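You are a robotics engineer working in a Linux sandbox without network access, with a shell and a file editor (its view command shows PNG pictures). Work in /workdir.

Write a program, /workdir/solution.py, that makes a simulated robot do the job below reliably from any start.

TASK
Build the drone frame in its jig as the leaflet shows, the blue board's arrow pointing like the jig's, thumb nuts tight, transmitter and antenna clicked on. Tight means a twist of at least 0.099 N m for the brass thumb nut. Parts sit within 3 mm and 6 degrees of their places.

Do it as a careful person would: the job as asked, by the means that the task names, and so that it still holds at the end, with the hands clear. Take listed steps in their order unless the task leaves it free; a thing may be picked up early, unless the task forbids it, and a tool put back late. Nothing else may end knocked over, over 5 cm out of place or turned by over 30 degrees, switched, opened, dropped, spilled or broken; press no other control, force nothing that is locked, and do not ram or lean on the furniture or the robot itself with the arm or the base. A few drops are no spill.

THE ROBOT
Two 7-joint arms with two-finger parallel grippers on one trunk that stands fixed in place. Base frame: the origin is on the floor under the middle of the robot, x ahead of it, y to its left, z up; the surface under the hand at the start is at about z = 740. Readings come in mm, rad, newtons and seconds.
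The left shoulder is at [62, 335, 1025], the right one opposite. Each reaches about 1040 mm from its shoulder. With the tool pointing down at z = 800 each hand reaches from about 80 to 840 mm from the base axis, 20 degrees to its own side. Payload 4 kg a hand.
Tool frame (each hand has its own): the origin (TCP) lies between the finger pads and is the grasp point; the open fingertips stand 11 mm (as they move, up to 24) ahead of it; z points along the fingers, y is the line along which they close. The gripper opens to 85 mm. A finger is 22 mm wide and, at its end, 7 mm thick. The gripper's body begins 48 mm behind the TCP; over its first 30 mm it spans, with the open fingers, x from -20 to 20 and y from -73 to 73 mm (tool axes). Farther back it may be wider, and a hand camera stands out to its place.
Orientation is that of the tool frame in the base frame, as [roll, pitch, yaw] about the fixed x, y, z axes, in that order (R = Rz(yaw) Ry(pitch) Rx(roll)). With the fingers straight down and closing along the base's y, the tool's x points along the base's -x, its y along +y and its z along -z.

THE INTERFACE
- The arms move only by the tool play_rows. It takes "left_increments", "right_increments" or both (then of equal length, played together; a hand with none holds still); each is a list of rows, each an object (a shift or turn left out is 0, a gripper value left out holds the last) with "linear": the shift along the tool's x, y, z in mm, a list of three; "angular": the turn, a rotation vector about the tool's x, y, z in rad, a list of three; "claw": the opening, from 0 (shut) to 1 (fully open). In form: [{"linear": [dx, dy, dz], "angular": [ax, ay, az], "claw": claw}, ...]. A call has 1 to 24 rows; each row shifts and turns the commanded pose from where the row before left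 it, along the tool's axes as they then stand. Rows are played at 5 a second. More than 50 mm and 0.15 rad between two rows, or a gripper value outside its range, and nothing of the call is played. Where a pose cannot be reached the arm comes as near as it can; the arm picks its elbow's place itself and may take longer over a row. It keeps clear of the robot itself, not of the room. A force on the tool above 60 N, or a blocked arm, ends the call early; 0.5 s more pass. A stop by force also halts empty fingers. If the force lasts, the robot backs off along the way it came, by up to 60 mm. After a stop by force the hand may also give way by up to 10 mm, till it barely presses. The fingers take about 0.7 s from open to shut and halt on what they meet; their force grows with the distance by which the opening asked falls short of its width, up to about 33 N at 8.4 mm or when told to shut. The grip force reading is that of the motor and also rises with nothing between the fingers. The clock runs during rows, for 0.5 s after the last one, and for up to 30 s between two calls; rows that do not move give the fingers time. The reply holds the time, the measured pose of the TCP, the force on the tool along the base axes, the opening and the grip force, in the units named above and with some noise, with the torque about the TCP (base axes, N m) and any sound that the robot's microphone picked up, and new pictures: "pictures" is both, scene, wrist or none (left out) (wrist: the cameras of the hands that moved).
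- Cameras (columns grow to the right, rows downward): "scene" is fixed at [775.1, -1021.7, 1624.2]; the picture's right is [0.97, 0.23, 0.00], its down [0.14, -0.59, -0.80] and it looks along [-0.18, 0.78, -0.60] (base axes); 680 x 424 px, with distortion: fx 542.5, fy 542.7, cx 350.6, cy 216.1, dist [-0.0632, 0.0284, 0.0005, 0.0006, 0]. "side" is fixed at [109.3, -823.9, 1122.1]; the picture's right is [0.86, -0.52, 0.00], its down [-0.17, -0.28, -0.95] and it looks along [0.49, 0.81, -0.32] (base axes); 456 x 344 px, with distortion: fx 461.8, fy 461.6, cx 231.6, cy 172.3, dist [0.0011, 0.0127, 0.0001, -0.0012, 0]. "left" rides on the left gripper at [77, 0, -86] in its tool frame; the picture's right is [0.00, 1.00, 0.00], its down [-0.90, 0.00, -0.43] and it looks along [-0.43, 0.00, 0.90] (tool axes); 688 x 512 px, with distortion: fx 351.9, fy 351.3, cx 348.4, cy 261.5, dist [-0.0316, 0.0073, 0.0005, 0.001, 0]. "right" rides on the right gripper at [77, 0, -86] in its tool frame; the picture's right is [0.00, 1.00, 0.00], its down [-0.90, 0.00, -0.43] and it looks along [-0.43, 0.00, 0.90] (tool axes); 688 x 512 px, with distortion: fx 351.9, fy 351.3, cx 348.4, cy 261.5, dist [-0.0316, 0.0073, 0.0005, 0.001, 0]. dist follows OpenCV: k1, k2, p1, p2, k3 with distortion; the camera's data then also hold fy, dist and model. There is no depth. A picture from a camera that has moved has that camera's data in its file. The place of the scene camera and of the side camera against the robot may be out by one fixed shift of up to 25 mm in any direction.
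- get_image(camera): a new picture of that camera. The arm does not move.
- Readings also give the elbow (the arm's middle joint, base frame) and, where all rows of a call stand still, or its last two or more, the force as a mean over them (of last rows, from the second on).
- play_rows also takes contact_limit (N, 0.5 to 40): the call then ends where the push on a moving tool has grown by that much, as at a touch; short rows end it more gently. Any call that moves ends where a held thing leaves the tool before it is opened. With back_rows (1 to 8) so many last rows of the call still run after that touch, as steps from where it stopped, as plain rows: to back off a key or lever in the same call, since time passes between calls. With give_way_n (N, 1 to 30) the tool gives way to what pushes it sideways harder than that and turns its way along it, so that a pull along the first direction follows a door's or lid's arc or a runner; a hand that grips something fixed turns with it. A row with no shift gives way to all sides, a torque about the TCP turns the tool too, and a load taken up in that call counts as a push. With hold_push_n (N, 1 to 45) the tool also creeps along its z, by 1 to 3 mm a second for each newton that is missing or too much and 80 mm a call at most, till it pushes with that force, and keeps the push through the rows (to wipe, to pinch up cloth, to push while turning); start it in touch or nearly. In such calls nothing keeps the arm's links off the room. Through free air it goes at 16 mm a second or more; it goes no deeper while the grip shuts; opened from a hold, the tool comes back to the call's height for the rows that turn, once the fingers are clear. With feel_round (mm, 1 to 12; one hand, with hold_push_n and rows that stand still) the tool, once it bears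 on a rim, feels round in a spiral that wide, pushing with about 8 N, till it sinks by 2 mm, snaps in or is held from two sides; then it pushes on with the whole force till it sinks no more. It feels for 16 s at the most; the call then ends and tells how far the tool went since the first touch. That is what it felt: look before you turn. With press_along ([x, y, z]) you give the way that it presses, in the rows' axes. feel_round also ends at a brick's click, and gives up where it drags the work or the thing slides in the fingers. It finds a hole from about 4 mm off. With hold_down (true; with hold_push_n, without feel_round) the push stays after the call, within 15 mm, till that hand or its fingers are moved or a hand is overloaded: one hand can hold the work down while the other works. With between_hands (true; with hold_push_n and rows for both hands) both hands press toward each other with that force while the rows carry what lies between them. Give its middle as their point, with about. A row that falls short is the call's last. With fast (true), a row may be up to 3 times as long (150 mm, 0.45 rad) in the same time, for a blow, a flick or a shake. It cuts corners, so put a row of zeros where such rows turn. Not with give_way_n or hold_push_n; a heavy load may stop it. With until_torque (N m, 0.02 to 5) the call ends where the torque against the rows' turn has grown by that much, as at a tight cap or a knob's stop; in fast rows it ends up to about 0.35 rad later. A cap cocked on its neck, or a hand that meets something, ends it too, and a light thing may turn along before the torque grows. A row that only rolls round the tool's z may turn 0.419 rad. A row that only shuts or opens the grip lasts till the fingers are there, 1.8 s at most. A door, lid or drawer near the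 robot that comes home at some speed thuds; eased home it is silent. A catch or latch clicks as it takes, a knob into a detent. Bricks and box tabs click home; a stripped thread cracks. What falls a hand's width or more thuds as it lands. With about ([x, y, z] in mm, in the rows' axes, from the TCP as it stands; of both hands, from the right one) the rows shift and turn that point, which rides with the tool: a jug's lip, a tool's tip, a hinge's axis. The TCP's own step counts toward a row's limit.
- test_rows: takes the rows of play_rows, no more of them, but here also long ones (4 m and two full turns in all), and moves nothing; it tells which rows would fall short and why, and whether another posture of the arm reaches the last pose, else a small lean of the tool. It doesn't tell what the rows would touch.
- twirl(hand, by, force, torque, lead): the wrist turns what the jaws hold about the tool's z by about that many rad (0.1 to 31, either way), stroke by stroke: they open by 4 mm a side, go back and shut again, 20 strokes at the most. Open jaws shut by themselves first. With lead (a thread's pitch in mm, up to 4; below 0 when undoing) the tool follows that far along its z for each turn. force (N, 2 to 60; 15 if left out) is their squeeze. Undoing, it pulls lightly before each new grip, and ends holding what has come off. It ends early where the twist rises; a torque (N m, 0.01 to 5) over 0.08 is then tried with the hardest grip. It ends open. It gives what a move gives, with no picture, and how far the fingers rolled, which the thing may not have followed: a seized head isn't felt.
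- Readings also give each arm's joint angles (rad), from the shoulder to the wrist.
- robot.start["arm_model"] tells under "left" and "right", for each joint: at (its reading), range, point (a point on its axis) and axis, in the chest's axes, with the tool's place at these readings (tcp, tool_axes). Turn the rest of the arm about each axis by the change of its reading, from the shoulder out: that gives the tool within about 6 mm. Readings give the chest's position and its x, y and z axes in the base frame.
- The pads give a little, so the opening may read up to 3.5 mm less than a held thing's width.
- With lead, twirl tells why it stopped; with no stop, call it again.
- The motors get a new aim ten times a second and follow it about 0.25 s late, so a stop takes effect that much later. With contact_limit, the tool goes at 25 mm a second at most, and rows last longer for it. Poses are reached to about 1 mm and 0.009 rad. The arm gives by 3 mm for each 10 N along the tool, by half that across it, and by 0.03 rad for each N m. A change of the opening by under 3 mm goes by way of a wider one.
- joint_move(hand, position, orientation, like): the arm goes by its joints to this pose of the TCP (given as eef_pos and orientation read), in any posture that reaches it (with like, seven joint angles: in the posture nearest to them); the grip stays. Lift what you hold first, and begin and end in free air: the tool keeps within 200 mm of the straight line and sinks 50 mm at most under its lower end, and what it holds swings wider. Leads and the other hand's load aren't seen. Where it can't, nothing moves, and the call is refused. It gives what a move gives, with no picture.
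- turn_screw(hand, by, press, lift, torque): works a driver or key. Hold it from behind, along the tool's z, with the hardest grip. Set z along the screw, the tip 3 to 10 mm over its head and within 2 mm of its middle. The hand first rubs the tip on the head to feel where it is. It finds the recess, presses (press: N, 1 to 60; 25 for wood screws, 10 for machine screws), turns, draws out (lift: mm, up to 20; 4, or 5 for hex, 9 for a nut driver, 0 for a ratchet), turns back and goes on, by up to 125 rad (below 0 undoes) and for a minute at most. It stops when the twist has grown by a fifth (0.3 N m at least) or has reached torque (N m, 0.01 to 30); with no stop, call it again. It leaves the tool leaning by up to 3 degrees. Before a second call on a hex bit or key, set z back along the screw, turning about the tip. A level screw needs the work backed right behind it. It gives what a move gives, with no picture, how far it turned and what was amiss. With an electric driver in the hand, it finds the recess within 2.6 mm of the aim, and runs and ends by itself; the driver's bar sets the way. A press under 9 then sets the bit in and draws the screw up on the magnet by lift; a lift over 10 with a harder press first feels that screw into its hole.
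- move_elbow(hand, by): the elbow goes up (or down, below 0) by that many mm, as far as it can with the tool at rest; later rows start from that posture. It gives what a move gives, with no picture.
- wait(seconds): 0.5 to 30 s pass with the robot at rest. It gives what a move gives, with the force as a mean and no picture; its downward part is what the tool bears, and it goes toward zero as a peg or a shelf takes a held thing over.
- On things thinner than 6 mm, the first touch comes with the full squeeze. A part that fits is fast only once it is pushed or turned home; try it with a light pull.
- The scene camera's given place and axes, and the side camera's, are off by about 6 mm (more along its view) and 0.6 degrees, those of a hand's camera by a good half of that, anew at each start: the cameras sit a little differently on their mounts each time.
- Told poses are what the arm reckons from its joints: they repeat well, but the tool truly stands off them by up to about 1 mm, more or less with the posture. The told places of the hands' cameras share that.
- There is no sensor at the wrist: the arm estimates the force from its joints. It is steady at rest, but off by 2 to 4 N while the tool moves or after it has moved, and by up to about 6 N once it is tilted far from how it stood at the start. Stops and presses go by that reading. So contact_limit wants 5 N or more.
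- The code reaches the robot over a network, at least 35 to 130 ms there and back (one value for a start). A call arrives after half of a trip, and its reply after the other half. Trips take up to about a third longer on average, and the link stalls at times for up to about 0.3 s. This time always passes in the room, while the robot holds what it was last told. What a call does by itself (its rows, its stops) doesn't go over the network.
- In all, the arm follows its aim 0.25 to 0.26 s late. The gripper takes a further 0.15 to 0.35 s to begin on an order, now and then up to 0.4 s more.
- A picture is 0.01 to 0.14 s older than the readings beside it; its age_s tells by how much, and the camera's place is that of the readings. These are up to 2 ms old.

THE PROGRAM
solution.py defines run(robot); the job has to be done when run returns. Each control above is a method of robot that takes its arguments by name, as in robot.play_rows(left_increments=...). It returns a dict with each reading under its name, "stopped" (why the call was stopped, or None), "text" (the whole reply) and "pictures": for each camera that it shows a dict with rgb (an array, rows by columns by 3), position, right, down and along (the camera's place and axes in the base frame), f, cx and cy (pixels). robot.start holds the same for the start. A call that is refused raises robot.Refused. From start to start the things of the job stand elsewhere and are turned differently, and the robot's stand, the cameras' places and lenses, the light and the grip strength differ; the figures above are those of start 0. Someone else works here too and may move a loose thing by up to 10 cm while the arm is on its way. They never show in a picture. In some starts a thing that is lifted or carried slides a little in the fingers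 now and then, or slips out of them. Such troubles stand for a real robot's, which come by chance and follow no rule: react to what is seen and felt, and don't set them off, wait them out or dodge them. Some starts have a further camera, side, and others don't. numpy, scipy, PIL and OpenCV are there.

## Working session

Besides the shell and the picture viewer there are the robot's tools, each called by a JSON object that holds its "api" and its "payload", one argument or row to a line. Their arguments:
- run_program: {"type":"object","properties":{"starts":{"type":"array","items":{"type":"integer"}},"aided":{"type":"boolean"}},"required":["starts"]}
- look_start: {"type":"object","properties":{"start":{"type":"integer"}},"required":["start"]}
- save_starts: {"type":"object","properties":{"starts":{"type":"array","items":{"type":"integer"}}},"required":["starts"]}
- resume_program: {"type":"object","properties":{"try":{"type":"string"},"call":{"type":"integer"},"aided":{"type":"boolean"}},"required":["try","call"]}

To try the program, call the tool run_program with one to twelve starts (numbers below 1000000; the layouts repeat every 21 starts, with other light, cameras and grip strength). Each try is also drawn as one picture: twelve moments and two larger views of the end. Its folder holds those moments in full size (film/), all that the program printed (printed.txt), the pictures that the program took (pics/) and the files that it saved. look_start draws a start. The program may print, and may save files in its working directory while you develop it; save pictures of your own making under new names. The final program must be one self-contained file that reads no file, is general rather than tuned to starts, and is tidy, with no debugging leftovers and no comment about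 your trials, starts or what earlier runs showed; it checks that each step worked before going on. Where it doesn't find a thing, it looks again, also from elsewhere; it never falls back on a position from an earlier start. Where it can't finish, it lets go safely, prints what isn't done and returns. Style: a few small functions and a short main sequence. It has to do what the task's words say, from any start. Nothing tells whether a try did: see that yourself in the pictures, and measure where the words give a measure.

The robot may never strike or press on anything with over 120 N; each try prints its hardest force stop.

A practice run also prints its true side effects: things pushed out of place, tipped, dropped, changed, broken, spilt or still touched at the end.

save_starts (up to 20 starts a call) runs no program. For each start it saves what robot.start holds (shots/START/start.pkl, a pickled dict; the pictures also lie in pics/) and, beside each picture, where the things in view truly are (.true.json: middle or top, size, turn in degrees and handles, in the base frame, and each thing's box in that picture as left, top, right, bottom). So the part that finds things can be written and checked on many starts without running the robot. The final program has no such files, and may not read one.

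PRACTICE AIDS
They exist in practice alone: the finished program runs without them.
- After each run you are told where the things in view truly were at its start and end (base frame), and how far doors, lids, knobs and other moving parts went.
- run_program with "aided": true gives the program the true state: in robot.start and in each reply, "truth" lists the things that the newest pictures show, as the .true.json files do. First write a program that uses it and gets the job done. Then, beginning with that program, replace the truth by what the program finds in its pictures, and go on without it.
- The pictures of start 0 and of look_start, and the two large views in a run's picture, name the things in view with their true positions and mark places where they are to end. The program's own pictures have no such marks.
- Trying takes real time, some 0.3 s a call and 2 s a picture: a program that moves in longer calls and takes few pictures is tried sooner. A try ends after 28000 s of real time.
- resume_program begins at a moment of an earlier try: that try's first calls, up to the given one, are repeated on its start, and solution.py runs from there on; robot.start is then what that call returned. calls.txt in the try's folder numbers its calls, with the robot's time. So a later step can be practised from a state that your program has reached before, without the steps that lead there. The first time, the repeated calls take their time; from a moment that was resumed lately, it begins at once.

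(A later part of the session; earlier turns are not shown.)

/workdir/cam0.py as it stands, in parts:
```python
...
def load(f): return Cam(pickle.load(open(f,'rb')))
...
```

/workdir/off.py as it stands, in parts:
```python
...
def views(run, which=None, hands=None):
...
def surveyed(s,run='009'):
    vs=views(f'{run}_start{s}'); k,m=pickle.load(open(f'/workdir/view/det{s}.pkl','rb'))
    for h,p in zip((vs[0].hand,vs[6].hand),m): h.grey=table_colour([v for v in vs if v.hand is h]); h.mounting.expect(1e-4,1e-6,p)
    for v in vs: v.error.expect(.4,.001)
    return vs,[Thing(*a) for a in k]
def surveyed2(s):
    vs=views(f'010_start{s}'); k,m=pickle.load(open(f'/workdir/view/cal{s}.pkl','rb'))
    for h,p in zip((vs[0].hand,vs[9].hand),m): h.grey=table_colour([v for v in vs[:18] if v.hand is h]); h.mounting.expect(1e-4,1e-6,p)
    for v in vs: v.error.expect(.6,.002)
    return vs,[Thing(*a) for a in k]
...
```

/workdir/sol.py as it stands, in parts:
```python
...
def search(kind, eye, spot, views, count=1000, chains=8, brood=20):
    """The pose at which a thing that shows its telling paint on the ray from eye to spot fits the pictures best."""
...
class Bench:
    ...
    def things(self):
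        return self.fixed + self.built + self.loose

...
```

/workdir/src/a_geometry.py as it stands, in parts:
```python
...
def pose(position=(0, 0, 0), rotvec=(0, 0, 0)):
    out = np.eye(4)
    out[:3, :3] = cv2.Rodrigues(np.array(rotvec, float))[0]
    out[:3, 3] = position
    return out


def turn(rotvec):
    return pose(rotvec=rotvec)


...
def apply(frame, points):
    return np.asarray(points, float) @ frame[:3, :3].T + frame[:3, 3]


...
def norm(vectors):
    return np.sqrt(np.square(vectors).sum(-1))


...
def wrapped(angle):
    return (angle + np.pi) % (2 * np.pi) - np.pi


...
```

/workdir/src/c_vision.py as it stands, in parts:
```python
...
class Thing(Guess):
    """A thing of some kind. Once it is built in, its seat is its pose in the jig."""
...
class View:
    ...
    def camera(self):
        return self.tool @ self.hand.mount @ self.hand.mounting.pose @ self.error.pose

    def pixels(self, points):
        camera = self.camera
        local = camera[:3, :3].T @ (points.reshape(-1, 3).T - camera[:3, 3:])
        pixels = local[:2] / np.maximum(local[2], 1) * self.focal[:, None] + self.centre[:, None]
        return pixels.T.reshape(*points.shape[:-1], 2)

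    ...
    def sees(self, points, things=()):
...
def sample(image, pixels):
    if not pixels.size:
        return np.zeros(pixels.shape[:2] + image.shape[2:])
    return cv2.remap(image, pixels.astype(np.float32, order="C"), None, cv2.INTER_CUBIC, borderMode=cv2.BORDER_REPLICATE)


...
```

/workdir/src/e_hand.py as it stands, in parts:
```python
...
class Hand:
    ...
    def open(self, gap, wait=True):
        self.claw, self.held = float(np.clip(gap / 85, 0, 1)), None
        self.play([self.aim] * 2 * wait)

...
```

```bash
cd /workdir && export OMP_NUM_THREADS=1 OPENBLAS_NUM_THREADS=1 && cat >> off.py <<'E'
import re
def parse(line):
    m=re.search(r'<([a-z ]+) \[(\S+) (\S+) (\S+) y(\S+) t(\S+),(\S+)\]>',line); k=m.group(1); x,y,z,yaw,a,b=map(float,m.groups()[1:])
    return Thing(k,pose((x,y,z),np.radians([a,b,0]))@turn(Z*np.radians(yaw)))
def events(run,pat):
    n=0
    for l in open(f'/workdir/runs/{run}/log.txt'):
        if '# picture' in l: n=int(l.split()[-1])
        if re.search(pat,l): yield n,l
E
cat > t_pins.py <<'E'
from off import *
P=np.array([(-66,y,z) for y in(-10,10) for z in (3,5,7.5)],float)
def rough(v,t):
    pts=apply(t,P); ok=v.sees(pts)
    if ok.sum()<3: return np.nan
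    around=np.array([apply(t,P+(dx,dy,0)) for dx in(-2.5,-1.2,0,1.2,2.5) for dy in(-2.5,-1.2,0,1.2,2.5)])
    L=sample(v.lab,v.pixels(around))[...,0]
    return L.std(0)[ok].mean()
for run in ['016_start130','016_start129','016_start137','016_start139','013_start118']:
    ev=list(events(run,'located <middle'))
    for n,l in ev[:2]:
        t=parse(l); v=views(run,[n])[0]
        print(run,n,np.round([rough(v,t.pose),rough(v,t.pose@turn(Z*np.pi))],1),end='; ')
    print()
for s in [*range(105,117),118,120,121,123]:
    vs,k=surveyed2(s) if s>114 else surveyed(s)
    kn=[Thing(*a) for a in pickle.load(open(f'view/known{s}.pkl','rb'))]; t=[t for t in kn if t.kind=='middle plate'][0]
    import truth; tr=[x for x in truth.things(s%21) if x['name']=='middle plate'][0]
    vs=sorted(vs,key=lambda v:norm(v.camera[:3,3]-t.middle))[:4]
    print(s,round(np.degrees(wrapped(np.arctan2(t.pose[1,0],t.pose[0,0])-np.radians([v for k,v in tr.items() if 'turn' in k or 'yaw' in k][0])))),[np.round([rough(v,t.pose),rough(v,t.pose@turn(Z*np.pi))],1).tolist() for v in vs])
E
python t_pins.py
```

```text
016_start130 50 [8.3 0.6]; 016_start130 51 [12.1  1.1]; 
016_start129 64 [7.2 0.6]; 016_start129 65 [13.9  0.6]; 
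016_start137 53 [7.6 nan]; 016_start137 54 [9.6 0.3]; 
016_start139 63 [nan 6.3]; 016_start139 64 [0.5 6.6]; 
013_start118 1 [nan 7.5]; 013_start118 2 [0.4 6.8]; 
105 0 [[nan, 0.4], [nan, 0.4], [8.899999618530273, 0.30000001192092896], [10.699999809265137, 11.199999809265137]]
106 0 [[6.300000190734863, 0.6000000238418579], [nan, nan], [9.800000190734863, 0.699999988079071], [nan, 0.5]]
107 -180 [[0.3, nan], [0.30000001192092896, 10.800000190734863], [0.4, nan], [nan, 10.5]]
108 0 [[7.400000095367432, 0.4000000059604645], [nan, 0.5], [10.699999809265137, 0.4000000059604645], [12.6, nan]]
109 0 [[nan, nan], [8.699999809265137, 0.5], [nan, nan], [nan, nan]]
110 0 [[5.599999904632568, 0.699999988079071], [10.0, 0.6000000238418579], [nan, 0.6], [nan, 0.5]]
111 0 [[10.100000381469727, 0.30000001192092896], [nan, nan], [nan, nan], [nan, 0.4]]
112 0 [[8.600000381469727, 0.5], [5.7, nan], [nan, 0.7], [4.6, nan]]
113 0 [[10.399999618530273, 0.5], [nan, 0.6], [6.9, nan], [nan, nan]]
114 0 [[4.099999904632568, 0.4000000059604645], [nan, 0.3], [3.799999952316284, 0.30000001192092896], [nan, nan]]
115 0 [[nan, nan], [5.6, nan], [5.699999809265137, 0.20000000298023224], [nan, nan]]
116 0 [[9.6, nan], [nan, 0.5], [10.300000190734863, 0.4000000059604645], [8.300000190734863, 0.6000000238418579]]
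118 0 [[nan, nan], [nan, 0.4], [nan, nan], [3.700000047683716, 0.30000001192092896]]
120 0 [[13.4, nan], [nan, 0.4], [11.800000190734863, 0.6000000238418579], [11.5, 0.30000001192092896]]
121 0 [[nan, nan], [7.699999809265137, 0.20000000298023224], [nan, nan], [nan, 0.3]]
123 0 [[6.0, 3.299999952316284], [nan, nan], [nan, nan], [nan, nan]]
```

```bash
cd /workdir && wc -l src/*.py dev.py && cat src/a_geometry.py src/b_parts.py
```

```text
  233 src/a_geometry.py
   79 src/b_parts.py
  185 src/c_vision.py
  160 src/d_finding.py
  158 src/e_hand.py
  133 src/f_bench.py
  127 src/g_planning.py
  179 src/h_handling.py
   63 dev.py
 1317 total
"""Builds the drone frame in its jig, step by step as the leaflet shows.

Every part has a small solid model. Parts are found by their colours in the hand cameras' pictures and
located by fitting the model's edges. Poses are 4 x 4 matrices; lengths are in mm, angles in rad.
"""
from collections import namedtuple
from functools import cache, cached_property
from itertools import product

import cv2
import numpy as np
from scipy.linalg import block_diag
from scipy.spatial.transform import Rotation

X, Y, Z = np.eye(3)
RANDOM = np.random.default_rng(0)


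class Failed(Exception):
    """A step did not work."""


# ---------------------------------------------------------------- poses

def pose(position=(0, 0, 0), rotvec=(0, 0, 0)):
    out = np.eye(4)
    out[:3, :3] = cv2.Rodrigues(np.array(rotvec, float))[0]
    out[:3, 3] = position
    return out


def turn(rotvec):
    return pose(rotvec=rotvec)


def inverse(frame):
    out = np.eye(4)
    out[:3, :3] = frame[:3, :3].T
    out[:3, 3] = -frame[:3, 3] @ frame[:3, :3]
    return out


def apply(frame, points):
    return np.asarray(points, float) @ frame[:3, :3].T + frame[:3, 3]


def nudged(frame, step):
    """The frame shifted by step[:3] and turned by step[3:] about its own origin."""
    out = turn(step[3:]) @ frame
    out[:3, 3] = frame[:3, 3] + step[:3]
    return out


def difference(goal, frame):
    """The step that nudges frame onto goal."""
    spin = Rotation.from_matrix(goal[:3, :3] @ frame[:3, :3].T).as_rotvec()
    return np.r_[goal[:3, 3] - frame[:3, 3], spin]


def norm(vectors):
    return np.sqrt(np.square(vectors).sum(-1))


def unit(vectors):
    return vectors / (norm(vectors)[..., None] + 1e-9)


def wrapped(angle):
    return (angle + np.pi) % (2 * np.pi) - np.pi


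def swing(start, end):
    """The shortest turn from one direction to another."""
    return unit(np.cross(start, end)) * np.arccos(np.clip(start @ end, -1, 1))


def tilt(frame):
    return np.arccos(np.clip(frame[2, 2], -1, 1))


# ---------------------------------------------------------------- solid models

def block(paint, x, y, half_x, half_y, low, high, corner=0.0):
    return paint, (x, y, half_x, half_y, corner, low, high)


def rod(paint, x, y, radius, low, high):
    return block(paint, x, y, radius, radius, low, high, radius)


def mirrored(solid, signs=((1, 1), (1, -1))):
    paint, (x, y, *rest) = solid
    return [(paint, (a * x, b * y, *rest)) for a, b in signs]


CORNERS = np.array([(1, 1), (-1, 1), (-1, -1), (1, -1)])


def fourfold(solid):
    return mirrored(solid, CORNERS)


def arrow(paint, y, z, tail, neck, tip, shaft, head):
    side = [(tail, shaft), (neck, shaft), (neck, head)]
    outline = [(x, -w) for x, w in side] + [(tip, 0)] + side[::-1]
    return paint, np.array([(x, y + w, z) for x, w in outline], float)


def spread(length, step, least=0):
    """Evenly spaced fractions of a length."""
    count = max(least, int(length / step + 0.63))
    return (np.arange(count) + 0.5) / max(count, 1)


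def outline(solid, step):
    """Points round a solid's ground plan, and their outward normals."""
    x, y, half_x, half_y, corner = solid[:5]
    hubs = (x, y) + CORNERS * (half_x - corner, half_y - corner)
    points, normals = [], []
    for k in range(4):
        arc = (k + spread(corner * np.pi / 2, step, 3 * (corner > 1))) * np.pi / 2
        along = spread(norm(hubs[k] - hubs[k - 1]), step)[:, None]
        angles = np.r_[np.full(len(along), k * np.pi / 2), arc]
        normals.append(np.c_[np.cos(angles), np.sin(angles)])
        centres = np.r_[hubs[k - 1] + along * (hubs[k] - hubs[k - 1]), np.tile(hubs[k], (len(arc), 1))]
        points.append(centres + corner * normals[-1])
    return np.vstack(points), np.vstack(normals)


def plan_distance(solids, x, y):
    """Signed distance from the solids' ground plans."""
    dx = np.abs(x - solids[:, 0]) - solids[:, 2] + solids[:, 4]
    dy = np.abs(y - solids[:, 1]) - solids[:, 3] + solids[:, 4]
    return np.hypot(np.maximum(dx, 0), np.maximum(dy, 0)) + np.minimum(np.maximum(dx, dy), 0) - solids[:, 4]


def distance(solids, points):
    """Signed distance of each point from the nearest solid."""
    flat = plan_distance(solids, points[:, :1], points[:, 1:2])
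    up = np.maximum(solids[:, 5] - points[:, 2:], points[:, 2:] - solids[:, 6])
    return (np.hypot(np.maximum(flat, 0), np.maximum(up, 0)) + np.minimum(np.maximum(flat, up), 0)).min(1)


def hidden(solids, points, eye):
    """Tells for each point whether a solid lies between it and the eye."""
    rays = eye - points + 1e-9
    low = np.c_[solids[:, :2] - solids[:, 2:4], solids[:, 5]]
    high = np.c_[solids[:, :2] + solids[:, 2:4], solids[:, 6]]
    enter, leave = 0.0, 1.0
    for k in range(3):
        a, b = ((side[:, k] - points[:, k, None]) / rays[:, k, None] for side in (low, high))
        enter, leave = np.maximum(enter, np.minimum(a, b)), np.minimum(leave, np.maximum(a, b))
    i, j = np.nonzero(enter < leave)
    start, ray = points[i, :2], rays[i, :2]
    nearest = ((solids[j, :2] - start) * ray).sum(1) / (ray * ray).sum(1)
    out = np.zeros(len(points), bool)
    for t in (np.clip(nearest, enter[i, j], leave[i, j]), (enter[i, j] + leave[i, j]) / 2):
        out[i[plan_distance(solids[j], *(start + t[:, None] * ray).T) < 0]] = True
    return out


class Shape:
    """A rigid thing made of upright rounded blocks, with holes and printed arrows."""

    def __init__(self, pieces, arrows=(), step=2.0):
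        self.pieces, self.arrows = pieces, arrows
        self.solids = np.array([solid for paint, solid in pieces if paint != "hole"], float)
        rims = [self.rim(paint, solid, top, step) for paint, solid in pieces if paint for top in (1, 0)]
        self.rims = np.vstack([np.zeros((0, 10))] + rims + [self.printed(corners, step) for _, corners in arrows])
        self.flanks = np.array([(*(s[:2] + signs * (s[2:4] - s[4])), s[5] + f * (s[6] - s[5]), s[4], *signs)
                                for s in (np.array(solid) for paint, solid in pieces if paint not in (None, "hole"))
                                for signs in CORNERS for f in spread(s[6] - s[5], step, 1)] * 2)
        self.skin = np.vstack([np.c_[ring, np.full(len(ring), z)] for s in self.solids
                               for ring in [outline(s, 5)[0]]
                               for z in np.linspace(s[5], s[6], 2 + int((s[6] - s[5]) / 5))])
        self.middle = (self.skin.min(0) + self.skin.max(0)) / 2
        self.radius = norm(self.skin - self.middle).max()
        self.height = self.solids[:, 6].max()

    @cached_property
    def patches(self):
        """Some points on each paint, and some on the upper edges."""
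        found = {"edge": [self.rims[self.rims[:, 8] > 0, :3] + 0.15 * self.rims[self.rims[:, 8] > 0, 6:9]]}
        holes = np.array([solid for paint, solid in self.pieces if paint == "hole"]).reshape(-1, 7)
        for paint, solid in self.pieces:
            ring, normals = outline(solid, 2)
            plan = solid[:2] + RANDOM.uniform(-1, 1, (int(solid[2] * solid[3]), 2)) * solid[2:4]
            plan = plan[plan_distance(np.array([solid]), *plan.T) < -0.5]
            points = np.vstack([np.c_[plan, np.full(len(plan), solid[6] + 0.15)]]
                               + [np.c_[ring + 0.1 * normals, np.full(len(ring), z)]
                                  for z in np.arange(solid[5] + 1.5, solid[6] - 1, 3)])
            points = points[(distance(self.solids, points) > 0) & (distance(self.solids, points + 4 * Z) > 0)
                            & (plan_distance(holes, points[:, :1], points[:, 1:2]) > 0.5).all(1)]
            for ink, corners in self.arrows:
                inked = np.array([cv2.pointPolygonTest(np.float32(corners[:, :2]), p[:2], False) > 0 for p in points])
                found.setdefault(ink, []).append(points[inked > 0])
                points = points[inked == 0]
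            if paint not in (None, "hole"):
                found.setdefault(paint, []).append(points)
        if len(holes) and self.radius < 25:
            found["hole"] = [holes[:, [0, 1, 6]] + (*corner * 0.4, 0.15) for corner in CORNERS]
        return {paint: RANDOM.permutation(np.vstack(points))[:70 if paint == "edge" else 35]
                for paint, points in found.items()}

    def rim(self, paint, solid, top, step):
        """Rows of point, tangent, way out of the material and weight along an upper or lower edge."""
        ring, normals = outline(solid, step)
        ones, up = np.ones(len(ring)), 2 * top - 1
        points = np.c_[ring, solid[5 + top] * ones]
        out = np.c_[-normals if paint == "hole" else normals, up * ones]
        weight = (2 if paint == "hole" else 1) * (1 if solid[5 + top] else 0.3)
        rows = np.c_[points, -normals[:, 1], normals[:, 0], 0 * ones, out, weight * ones]
        if paint == "hole":
            return rows
        rows[distance(self.solids, points + out * 0.1) < 0, 8] *= -1
        return rows[distance(self.solids, points + out * (0.1, 0.1, -0.1)) > 0]

    @staticmethod
    def printed(corners, step):
        return np.array([(*(a + f * (b - a)), *unit(b - a), *Z, 1) for a, b in zip(corners, np.roll(corners, 1, 0))
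                         for f in spread(norm(b - a), step * 0.7)])

    def edges(self, eye):
        """The rims, and the upright outlines as they are seen from eye; those not there have no weight."""
        hubs, radius, signs = self.flanks[:, :3], self.flanks[:, 3], self.flanks[:, 4:]
        to_eye = eye[:2] - hubs[:, :2]
        side = np.repeat((1, -1), len(hubs) // 2)
        angle = np.arctan2(to_eye[:, 1], to_eye[:, 0]) + side * np.arccos(np.minimum(radius / norm(to_eye), 1))
        out = np.c_[np.cos(angle), np.sin(angle), 0 * angle]
        steep = np.minimum(1.4 * norm(to_eye) / norm(eye - hubs), 1)
        weight = (out[:, :2] * signs >= 0).all(1) * (norm(to_eye) > radius + 5) * steep
        flanks = np.c_[hubs + radius[:, None] * out, np.tile(Z, (len(hubs), 1)), out, weight]
        return np.vstack([self.rims, flanks])


# ---------------------------------------------------------------- the kit

TABLE = 740.0
BED = 24.0
STUD = np.array([42.0, 21.0])
PIN = 15.25
ENDS = ((1, 1), (-1, 1))


def motor_arm(paint):
    return Shape([block("grey", 34, 0, 54, 6.29, 0, 5, 2), rod("hole", 0, 0, 2.1, 0, 5), rod("hole", -15, 0, 1.7, 0, 5),
                  rod("metal", 88.1, 0, 14.9, 0, 5), rod(paint, 88.1, 0, 13.85, 8.2, 20.7),
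                  rod("orange", 88.1, 0, 11.8, 20.7, 20.8), rod("metal", 88.1, 0, 2.5, 20.8, 34),
                  block("black", 47, 0, 27, 2.95, 5, 5.9),
                  block("black", 28.05, 0, 4.1, 6.43, 0, 5.9), block("black", 58.1, 0, 4.1, 6.43, 0, 5.9)])


SHAPES = {
    "jig": Shape([block("white", 0, 0, 124.77, 112.28, 0, 9.2, 10.5), block("grey", 0, 0, 68, 17.82, 9.2, 23.8),
                  *mirrored(block("grey", 76.2, 0, 9.1, 33.2, 9.2, 23.8), ENDS),
                  *mirrored(block("grey", 83.2, 0, 2.77, 33.9, 9.2, 28.2), ENDS),
                  *mirrored(block("grey", 86.05, 0, 0.15, 34.13, 9.2, 29.9), ENDS),
                  *fourfold(block("grey", 76.2, 31.7, 9.1, 2.2, 9.2, 28.2)),
                  *fourfold(block("grey", 76.55, 33.98, 9.45, 0.15, 9.2, 29.9)),
                  *fourfold(rod("grey", 98.57, 88.41, 10.8, 9.2, 26.8))],
                 [arrow("orange", -85, 9.2, -29.9, 3.1, 29.8, 7.1, 20.2),
                  arrow("orange", 0, 9.2, 91.1, 107.6, 120.8, 3.5, 10.2)], step=3),
    "finger pads": Shape([*mirrored(block("black", -0.8, 46.75, 9.8, 4.15, -24, 10.65)),
                          *mirrored(block(None, 0, 58, 7.5, 8, -30, 5)), *mirrored(block(None, 0, 56, 14, 15, -60, -22))],
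                         step=1),
    "leaflet": Shape([block(None, 0, 150, 211, 150, -9, 0), block(None, 0, 150, 175, 150, -120, 0),
                      block("red", -164, 137, 9, 7, 0, 0.1), block("brass", -133, 84, 7, 7, 0, 0.1),
                      block("teal", 21, 61, 8, 5, 0, 0.1), block("teal", 143, 46, 8, 5, 0, 0.1)]),
    "bottom plate": Shape([block("black", 0, 0, 80.1, 29, 0, 3, 6), *fourfold(rod("metal", *STUD, 2, 3, 49.6)),
                           *fourfold(rod("metal", 32.36, 9.51, 1.35, 3, 6.8))]),
    "orange arm": motor_arm("orange"),
    "silver arm": motor_arm("metal"),
    "middle plate": Shape([block("grey", 0, 0, 79.1, 28.1, 0, 2, 5.4), *fourfold(rod("hole", *STUD, 2.1, 0, 2)),
                           *fourfold(rod("brass", PIN, PIN, 1.95, 2, 21.2)),
                           *mirrored(rod("metal", -66, 10, 1.44, 2, 8.1))]),
    "transmitter": Shape([block("metal", 0, 0, 13.1, 14.1, 0, 10, 2.45), rod("brass", -5, 0, 2.5, 10, 15.5),
                          *mirrored(rod("hole", 0, 10, 1.7, 0, 10))], step=1.5),
    "red board": Shape([block("red", 0, 0, 20.6, 20.6, 0, 6.5, 4.35), *fourfold(rod("hole", PIN, PIN, 2.05, 0, 6.5))]),
    "blue board": Shape([block("blue", 0, 0, 19.46, 19.46, 3.1, 5, 3), block("metal", -16, 0, 3.54, 4.27, 5, 7),
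                         *fourfold(rod("white", PIN, PIN, 3.8, 0, 7.5)), *fourfold(rod("hole", PIN, PIN, 2.2, 0, 7.5)),
                         *mirrored(block("white", 0, 16.5, 9, 3, 3.1, 7.7))],
                        [arrow("white", 0, 5.1, -6.24, 5.87, 16.08, 2.77, 7.74)]),
    "spacer": Shape([rod("purple", 0, 0, 5.45, 0, 30), rod("hole", 0, 0, 2.17, 0, 30)], step=1.2),
    "camera": Shape([*mirrored(rod("orange", 0, 21, 8.4, 0, 18)), *mirrored(rod("hole", 0, 21, 5.93, 0, 18)),
                     *mirrored(block("orange", 15, 13.55, 8.86, 2.83, 0, 18)), block("black", 13, 0, 8.9, 10.75, 0.5, 19),
                     block(None, 27.5, 0, 5, 6.5, 3.5, 16.5)], step=1.5),
    "top plate": Shape([block("grey", 0, 0, 52.1, 28.1, 0, 2, 5.4), block("teal", 0, 0, 26.07, 18.15, 2, 3, 0.5),
                        *fourfold(rod("hole", *STUD, 2.1, 0, 2))]),
    "nut": Shape([rod("brass", 0, 0, 7.75, 3.3, 10.5), rod("brass", 0, 0, 5.7, 0, 3.3), rod("hole", 0, 0, 2.2, 0, 10.5)],
                 step=1.2),
    "antenna": Shape([rod("brass", 0, 0, 5.9, 0, 12.8), rod("black", 0, 0, 1.86, 12.8, 44),
                      rod("red", 0, 0, 7.9, 44, 56.3)], step=1.5),
}


def fingertip(gap):
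    """How far the fingertips stand ahead of the TCP."""
    return np.sqrt(57.5 ** 2 - (gap / 2 - 5.7) ** 2) - 32.9


@cache
def gripper(gap, whole=True):
    """The hand in the tool frame, or just as much of it as its own camera sees."""
    tip, inner = fingertip(gap), gap / 2
    pieces = [piece for half_x, near, far, low, high in (
        (11, inner, inner + 7.3, tip - 37.5, tip), (7.5, inner + 7, inner + 13, tip - 22, tip - 6.5),
        (8, inner + 7, inner + 17, tip - 38, tip - 22),
        (14, inner + 1, inner + 23, tip - 44, tip - 37), (15, inner + 3, inner + 32, tip - 56, tip - 44),
        (20, inner + 4, min(inner + 42, 73), -60, tip - 52), (20, 0, 60, -100, -48))
        for piece in mirrored(block(None, 0, (near + far) / 2, half_x, (far - near) / 2, low, high))]
    body = [rod(None, 0, 0, 45, -260, -100), block(None, 68, 0, 31, 22, -165, -82), block(None, -43, 0, 12, 20, -120, -82)]
    return Shape(pieces + body * whole)
```

```bash
cd /workdir && cat src/h_handling.py
```

```text
# ---------------------------------------------------------------- handling

# How far above its seat a part first meets what guides it.
ENTRY = {"bottom plate": 6.5, "orange arm": 46.6, "silver arm": 46.6, "middle plate": 41.6, "transmitter": 6.1,
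         "red board": 19.2, "blue board": 12.7, "spacer": 39.6, "camera": 30, "top plate": 9.6, "nut": 7.6, "antenna": 5.5}


def levelled(place):
    return nudged(place, np.r_[0, 0, 0, swing(place[:3, 2], Z)])


def locate(bench, part, views):
    """Refines a loose part's pose in close pictures; in doubt, it stands level."""
    last, results = part.pose, []
    for place, lean, bonus in ((last, 2 / part.shape.radius, 0), (levelled(last), 1e-3, 0.03)):
        part.expect((3, 3, 1.5 * len(views)), (lean, lean, 0.08), place)
        results.append((refit(part, views, bench.things) + bonus, part.pose))
    part.pose = max(results, key=lambda result: result[0])[1]
    score = likeness(part, views[-1:], bench.things)
    trace("located", part, score, [result[0] for result in results])
    if score < 0.27:
        raise Failed(f"the {part.kind} is not where it was")


def pick(bench, part, seat=None):
    """Looks at the part from above and from close by, and takes it. Tells the plan that it went by."""
    plan = best_plan(bench, part, seat)
    hand, views = bench.use(plan.hand), []
    hand.open(85, wait=False)
    hand.travel(vantage(hand, part, part.pose @ plan.grip.pose @ pose(-35 * Z)))
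    for _ in range(2):
        views.append(hand.look())
        locate(bench, part, views)
        plan = best_plan(bench, part, seat, plan)
        if plan.hand is not hand:
            raise Failed(f"the {part.kind} is for the other hand")
        hand.open(plan.grip.width + 11, wait=len(views) == 1)
        hand.travel(part.pose @ plan.grip.pose @ pose(-35 * Z))
    part.tried.append(plan.grip)
    grasp(hand, part, plan.grip)
    return plan


def grasp(hand, part, grip):
    """Thin parts are taken as deep as what they lie on allows."""
    deeper = 2.0 * (0 < grip.low < 1)
    hand.move(raised(part.pose @ grip.pose, 7), within=0.6)
    if hand.lower(7 + deeper) > deeper + 2.5:
        raise Failed(f"the fingers do not get round the {part.kind}")
    if hand.reply["stopped"]:
        hand.move(raised(hand.aim, fingertip(grip.width) - fingertip(hand.gap)))
    hand.open(0)
    if abs(hand.gap - grip.width + 1) > 3:
        raise Failed(f"the fingers missed the {part.kind}")
    slip = (inverse(part.pose @ grip.pose) @ hand.tool)[:3, 3] * (1, 0, 1)
    hand.held, hand.hold = part, inverse(grip.pose @ pose(slip))
    trace("grasped", slip)
    hand.move(raised(hand.aim, 30))


def measure_held(hand, view):
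    """Refines where the part sits in the fingers; if that is far from where it was, it has slid."""
    part, results = hand.held, []
    for shift, pitch, bonus in (((1, 0.3, 0.3), 0.015, 0.04), ((3, 0.3, 3), 0.1, 0)):
        part.expect(shift, (0.01, pitch, 0.015), view.tool @ hand.hold, view.tool[:3, :3])
        results.append((refit(part, [view]) + bonus, part.pose))
    part.pose = max(results, key=lambda result: result[0])[1]
    trace("held", difference(inverse(view.tool) @ part.pose, hand.hold), [result[0] for result in results])
    hand.hold = inverse(view.tool) @ part.pose


def lay_down(bench, hand):
    part, place = hand.held, free_place(bench, hand)
    hand.travel(raised(place, 15) @ inverse(hand.hold))
    hand.lower(18)
    let_go(hand)
    part.pose, part.tried = place, []


def let_go(hand):
    hand.open(hand.gap + 9)
    hand.move(raised(hand.aim, 45))


def line_up(bench, hand, seat):
    """Brings the held part just over its guides, going by pictures that show both."""
    entry = ENTRY[hand.held.kind]
    hand.travel(raised(bench.frame @ seat, entry + 10) @ inverse(hand.hold))
    for _ in range(2):
        view = hand.look()
        bench.measure(view)
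        measure_held(hand, view)
        goal = raised(bench.frame @ seat, entry + 2.5)
        trace("off", difference(goal, hand.held.pose))
        hand.move(goal @ inverse(hand.hold), within=0.25)


def insert(bench, hand, seat):
    part = hand.held
    line_up(bench, hand, seat)
    goal = bench.frame @ seat
    for k in range(4):
        short = hand.lower(part.pose[2, 3] - goal[2, 3] + 1.5, 8) - 1.5
        trace("short", part.kind, short, difference(goal, part.pose))
        if short < 1.5 or (part.kind == "nut" and k == len(bench.built) % 2):
            break
        hand.look()
        if k == 3:
            raise Failed(f"the {part.kind} does not go on")
        hand.feel_in(10 + 6 * k, 3)
    if part.kind in ("transmitter", "antenna"):
        for limit in (0, 15, 28):
            if limit:
                hand.lower(part.pose[2, 3] - goal[2, 3], 8)
                hand.lower(limit / 2.5, limit, 0.6)
            hand.play([hand.aim])
            hand.lower(hand.aim[2, 3] - hand.tool[2, 3], 40)
            hand.lower(-7, 6, 0.7)
            hand.look()
        hand.lower(part.pose[2, 3] - goal[2, 3] + 1.5, 8)
    if part.kind == "nut":
        hand.look()
        for _ in range(4):
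            hand.call("twirl", by=31, lead=0.7, torque=0.15)
            trace("text", [line for line in hand.reply["text"].splitlines() if not line.startswith(("left_", "right_", "chest"))])
            hand.claw = hand.gap / 85
            hand.look()
            if hand.reply["stopped"] or part.pose[2, 3] - goal[2, 3] < 0.5:
                break
    let_go(hand)
    view = hand.look()
    bench.measure(view)
    part.expect((0.7, 0.7, 1), 0.015, bench.frame @ seat)
    score = refit(part, [view], bench.things)
    trace("seated", part.kind, difference(part.pose, bench.frame @ seat), score)
    bench.loose.remove(part)
    part.seat = seat
    bench.built.append(part)


def recover(bench, part):
    """After a trouble: gets the hands empty and clear, and finds out where the part is now."""
    for hand in bench.hands:
        if hand.held and hand.gap > 4:
            hand.lower(hand.held.skin[:, 2].min() - TABLE - 90, 15)
            lay_down(bench, hand)
        elif hand.claw == 0:
            hand.open(hand.gap + 9)
        hand.play(hand.line(raised(hand.aim, max(CRUISE - hand.aim[2, 3], 0))))
    bench.find_again(part)


def build_in(bench, kind, seat):
    """One step of the leaflet, with whatever must be moved or taken afresh on the way."""
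    for _ in range(8):
        part = bench.find(kind)
        hindrance = in_the_way(bench) or lying_on(bench, part)
        try:
            plan = pick(bench, hindrance) if hindrance else pick(bench, part, seat)
            if plan.seat is not None:
                return insert(bench, plan.hand, plan.seat)
            lay_down(bench, plan.hand)
        except Failed as trouble:
            trace("TROUBLE", trouble)
            recover(bench, hindrance or part)
    raise Failed(f"the {kind} is not in its place")


def run(robot):
    bench = Bench(robot)
    try:
        bench.get_ready()
        for kind, seat in STEPS:
            trace("step", bench, kind)
            build_in(bench, kind, seat)
    except (Failed, SystemExit) as trouble:
        print(f"Not finished, as {trouble}. Still to fit:", ", ".join(kind for kind, _ in STEPS[len(bench.built):][:1]))
```

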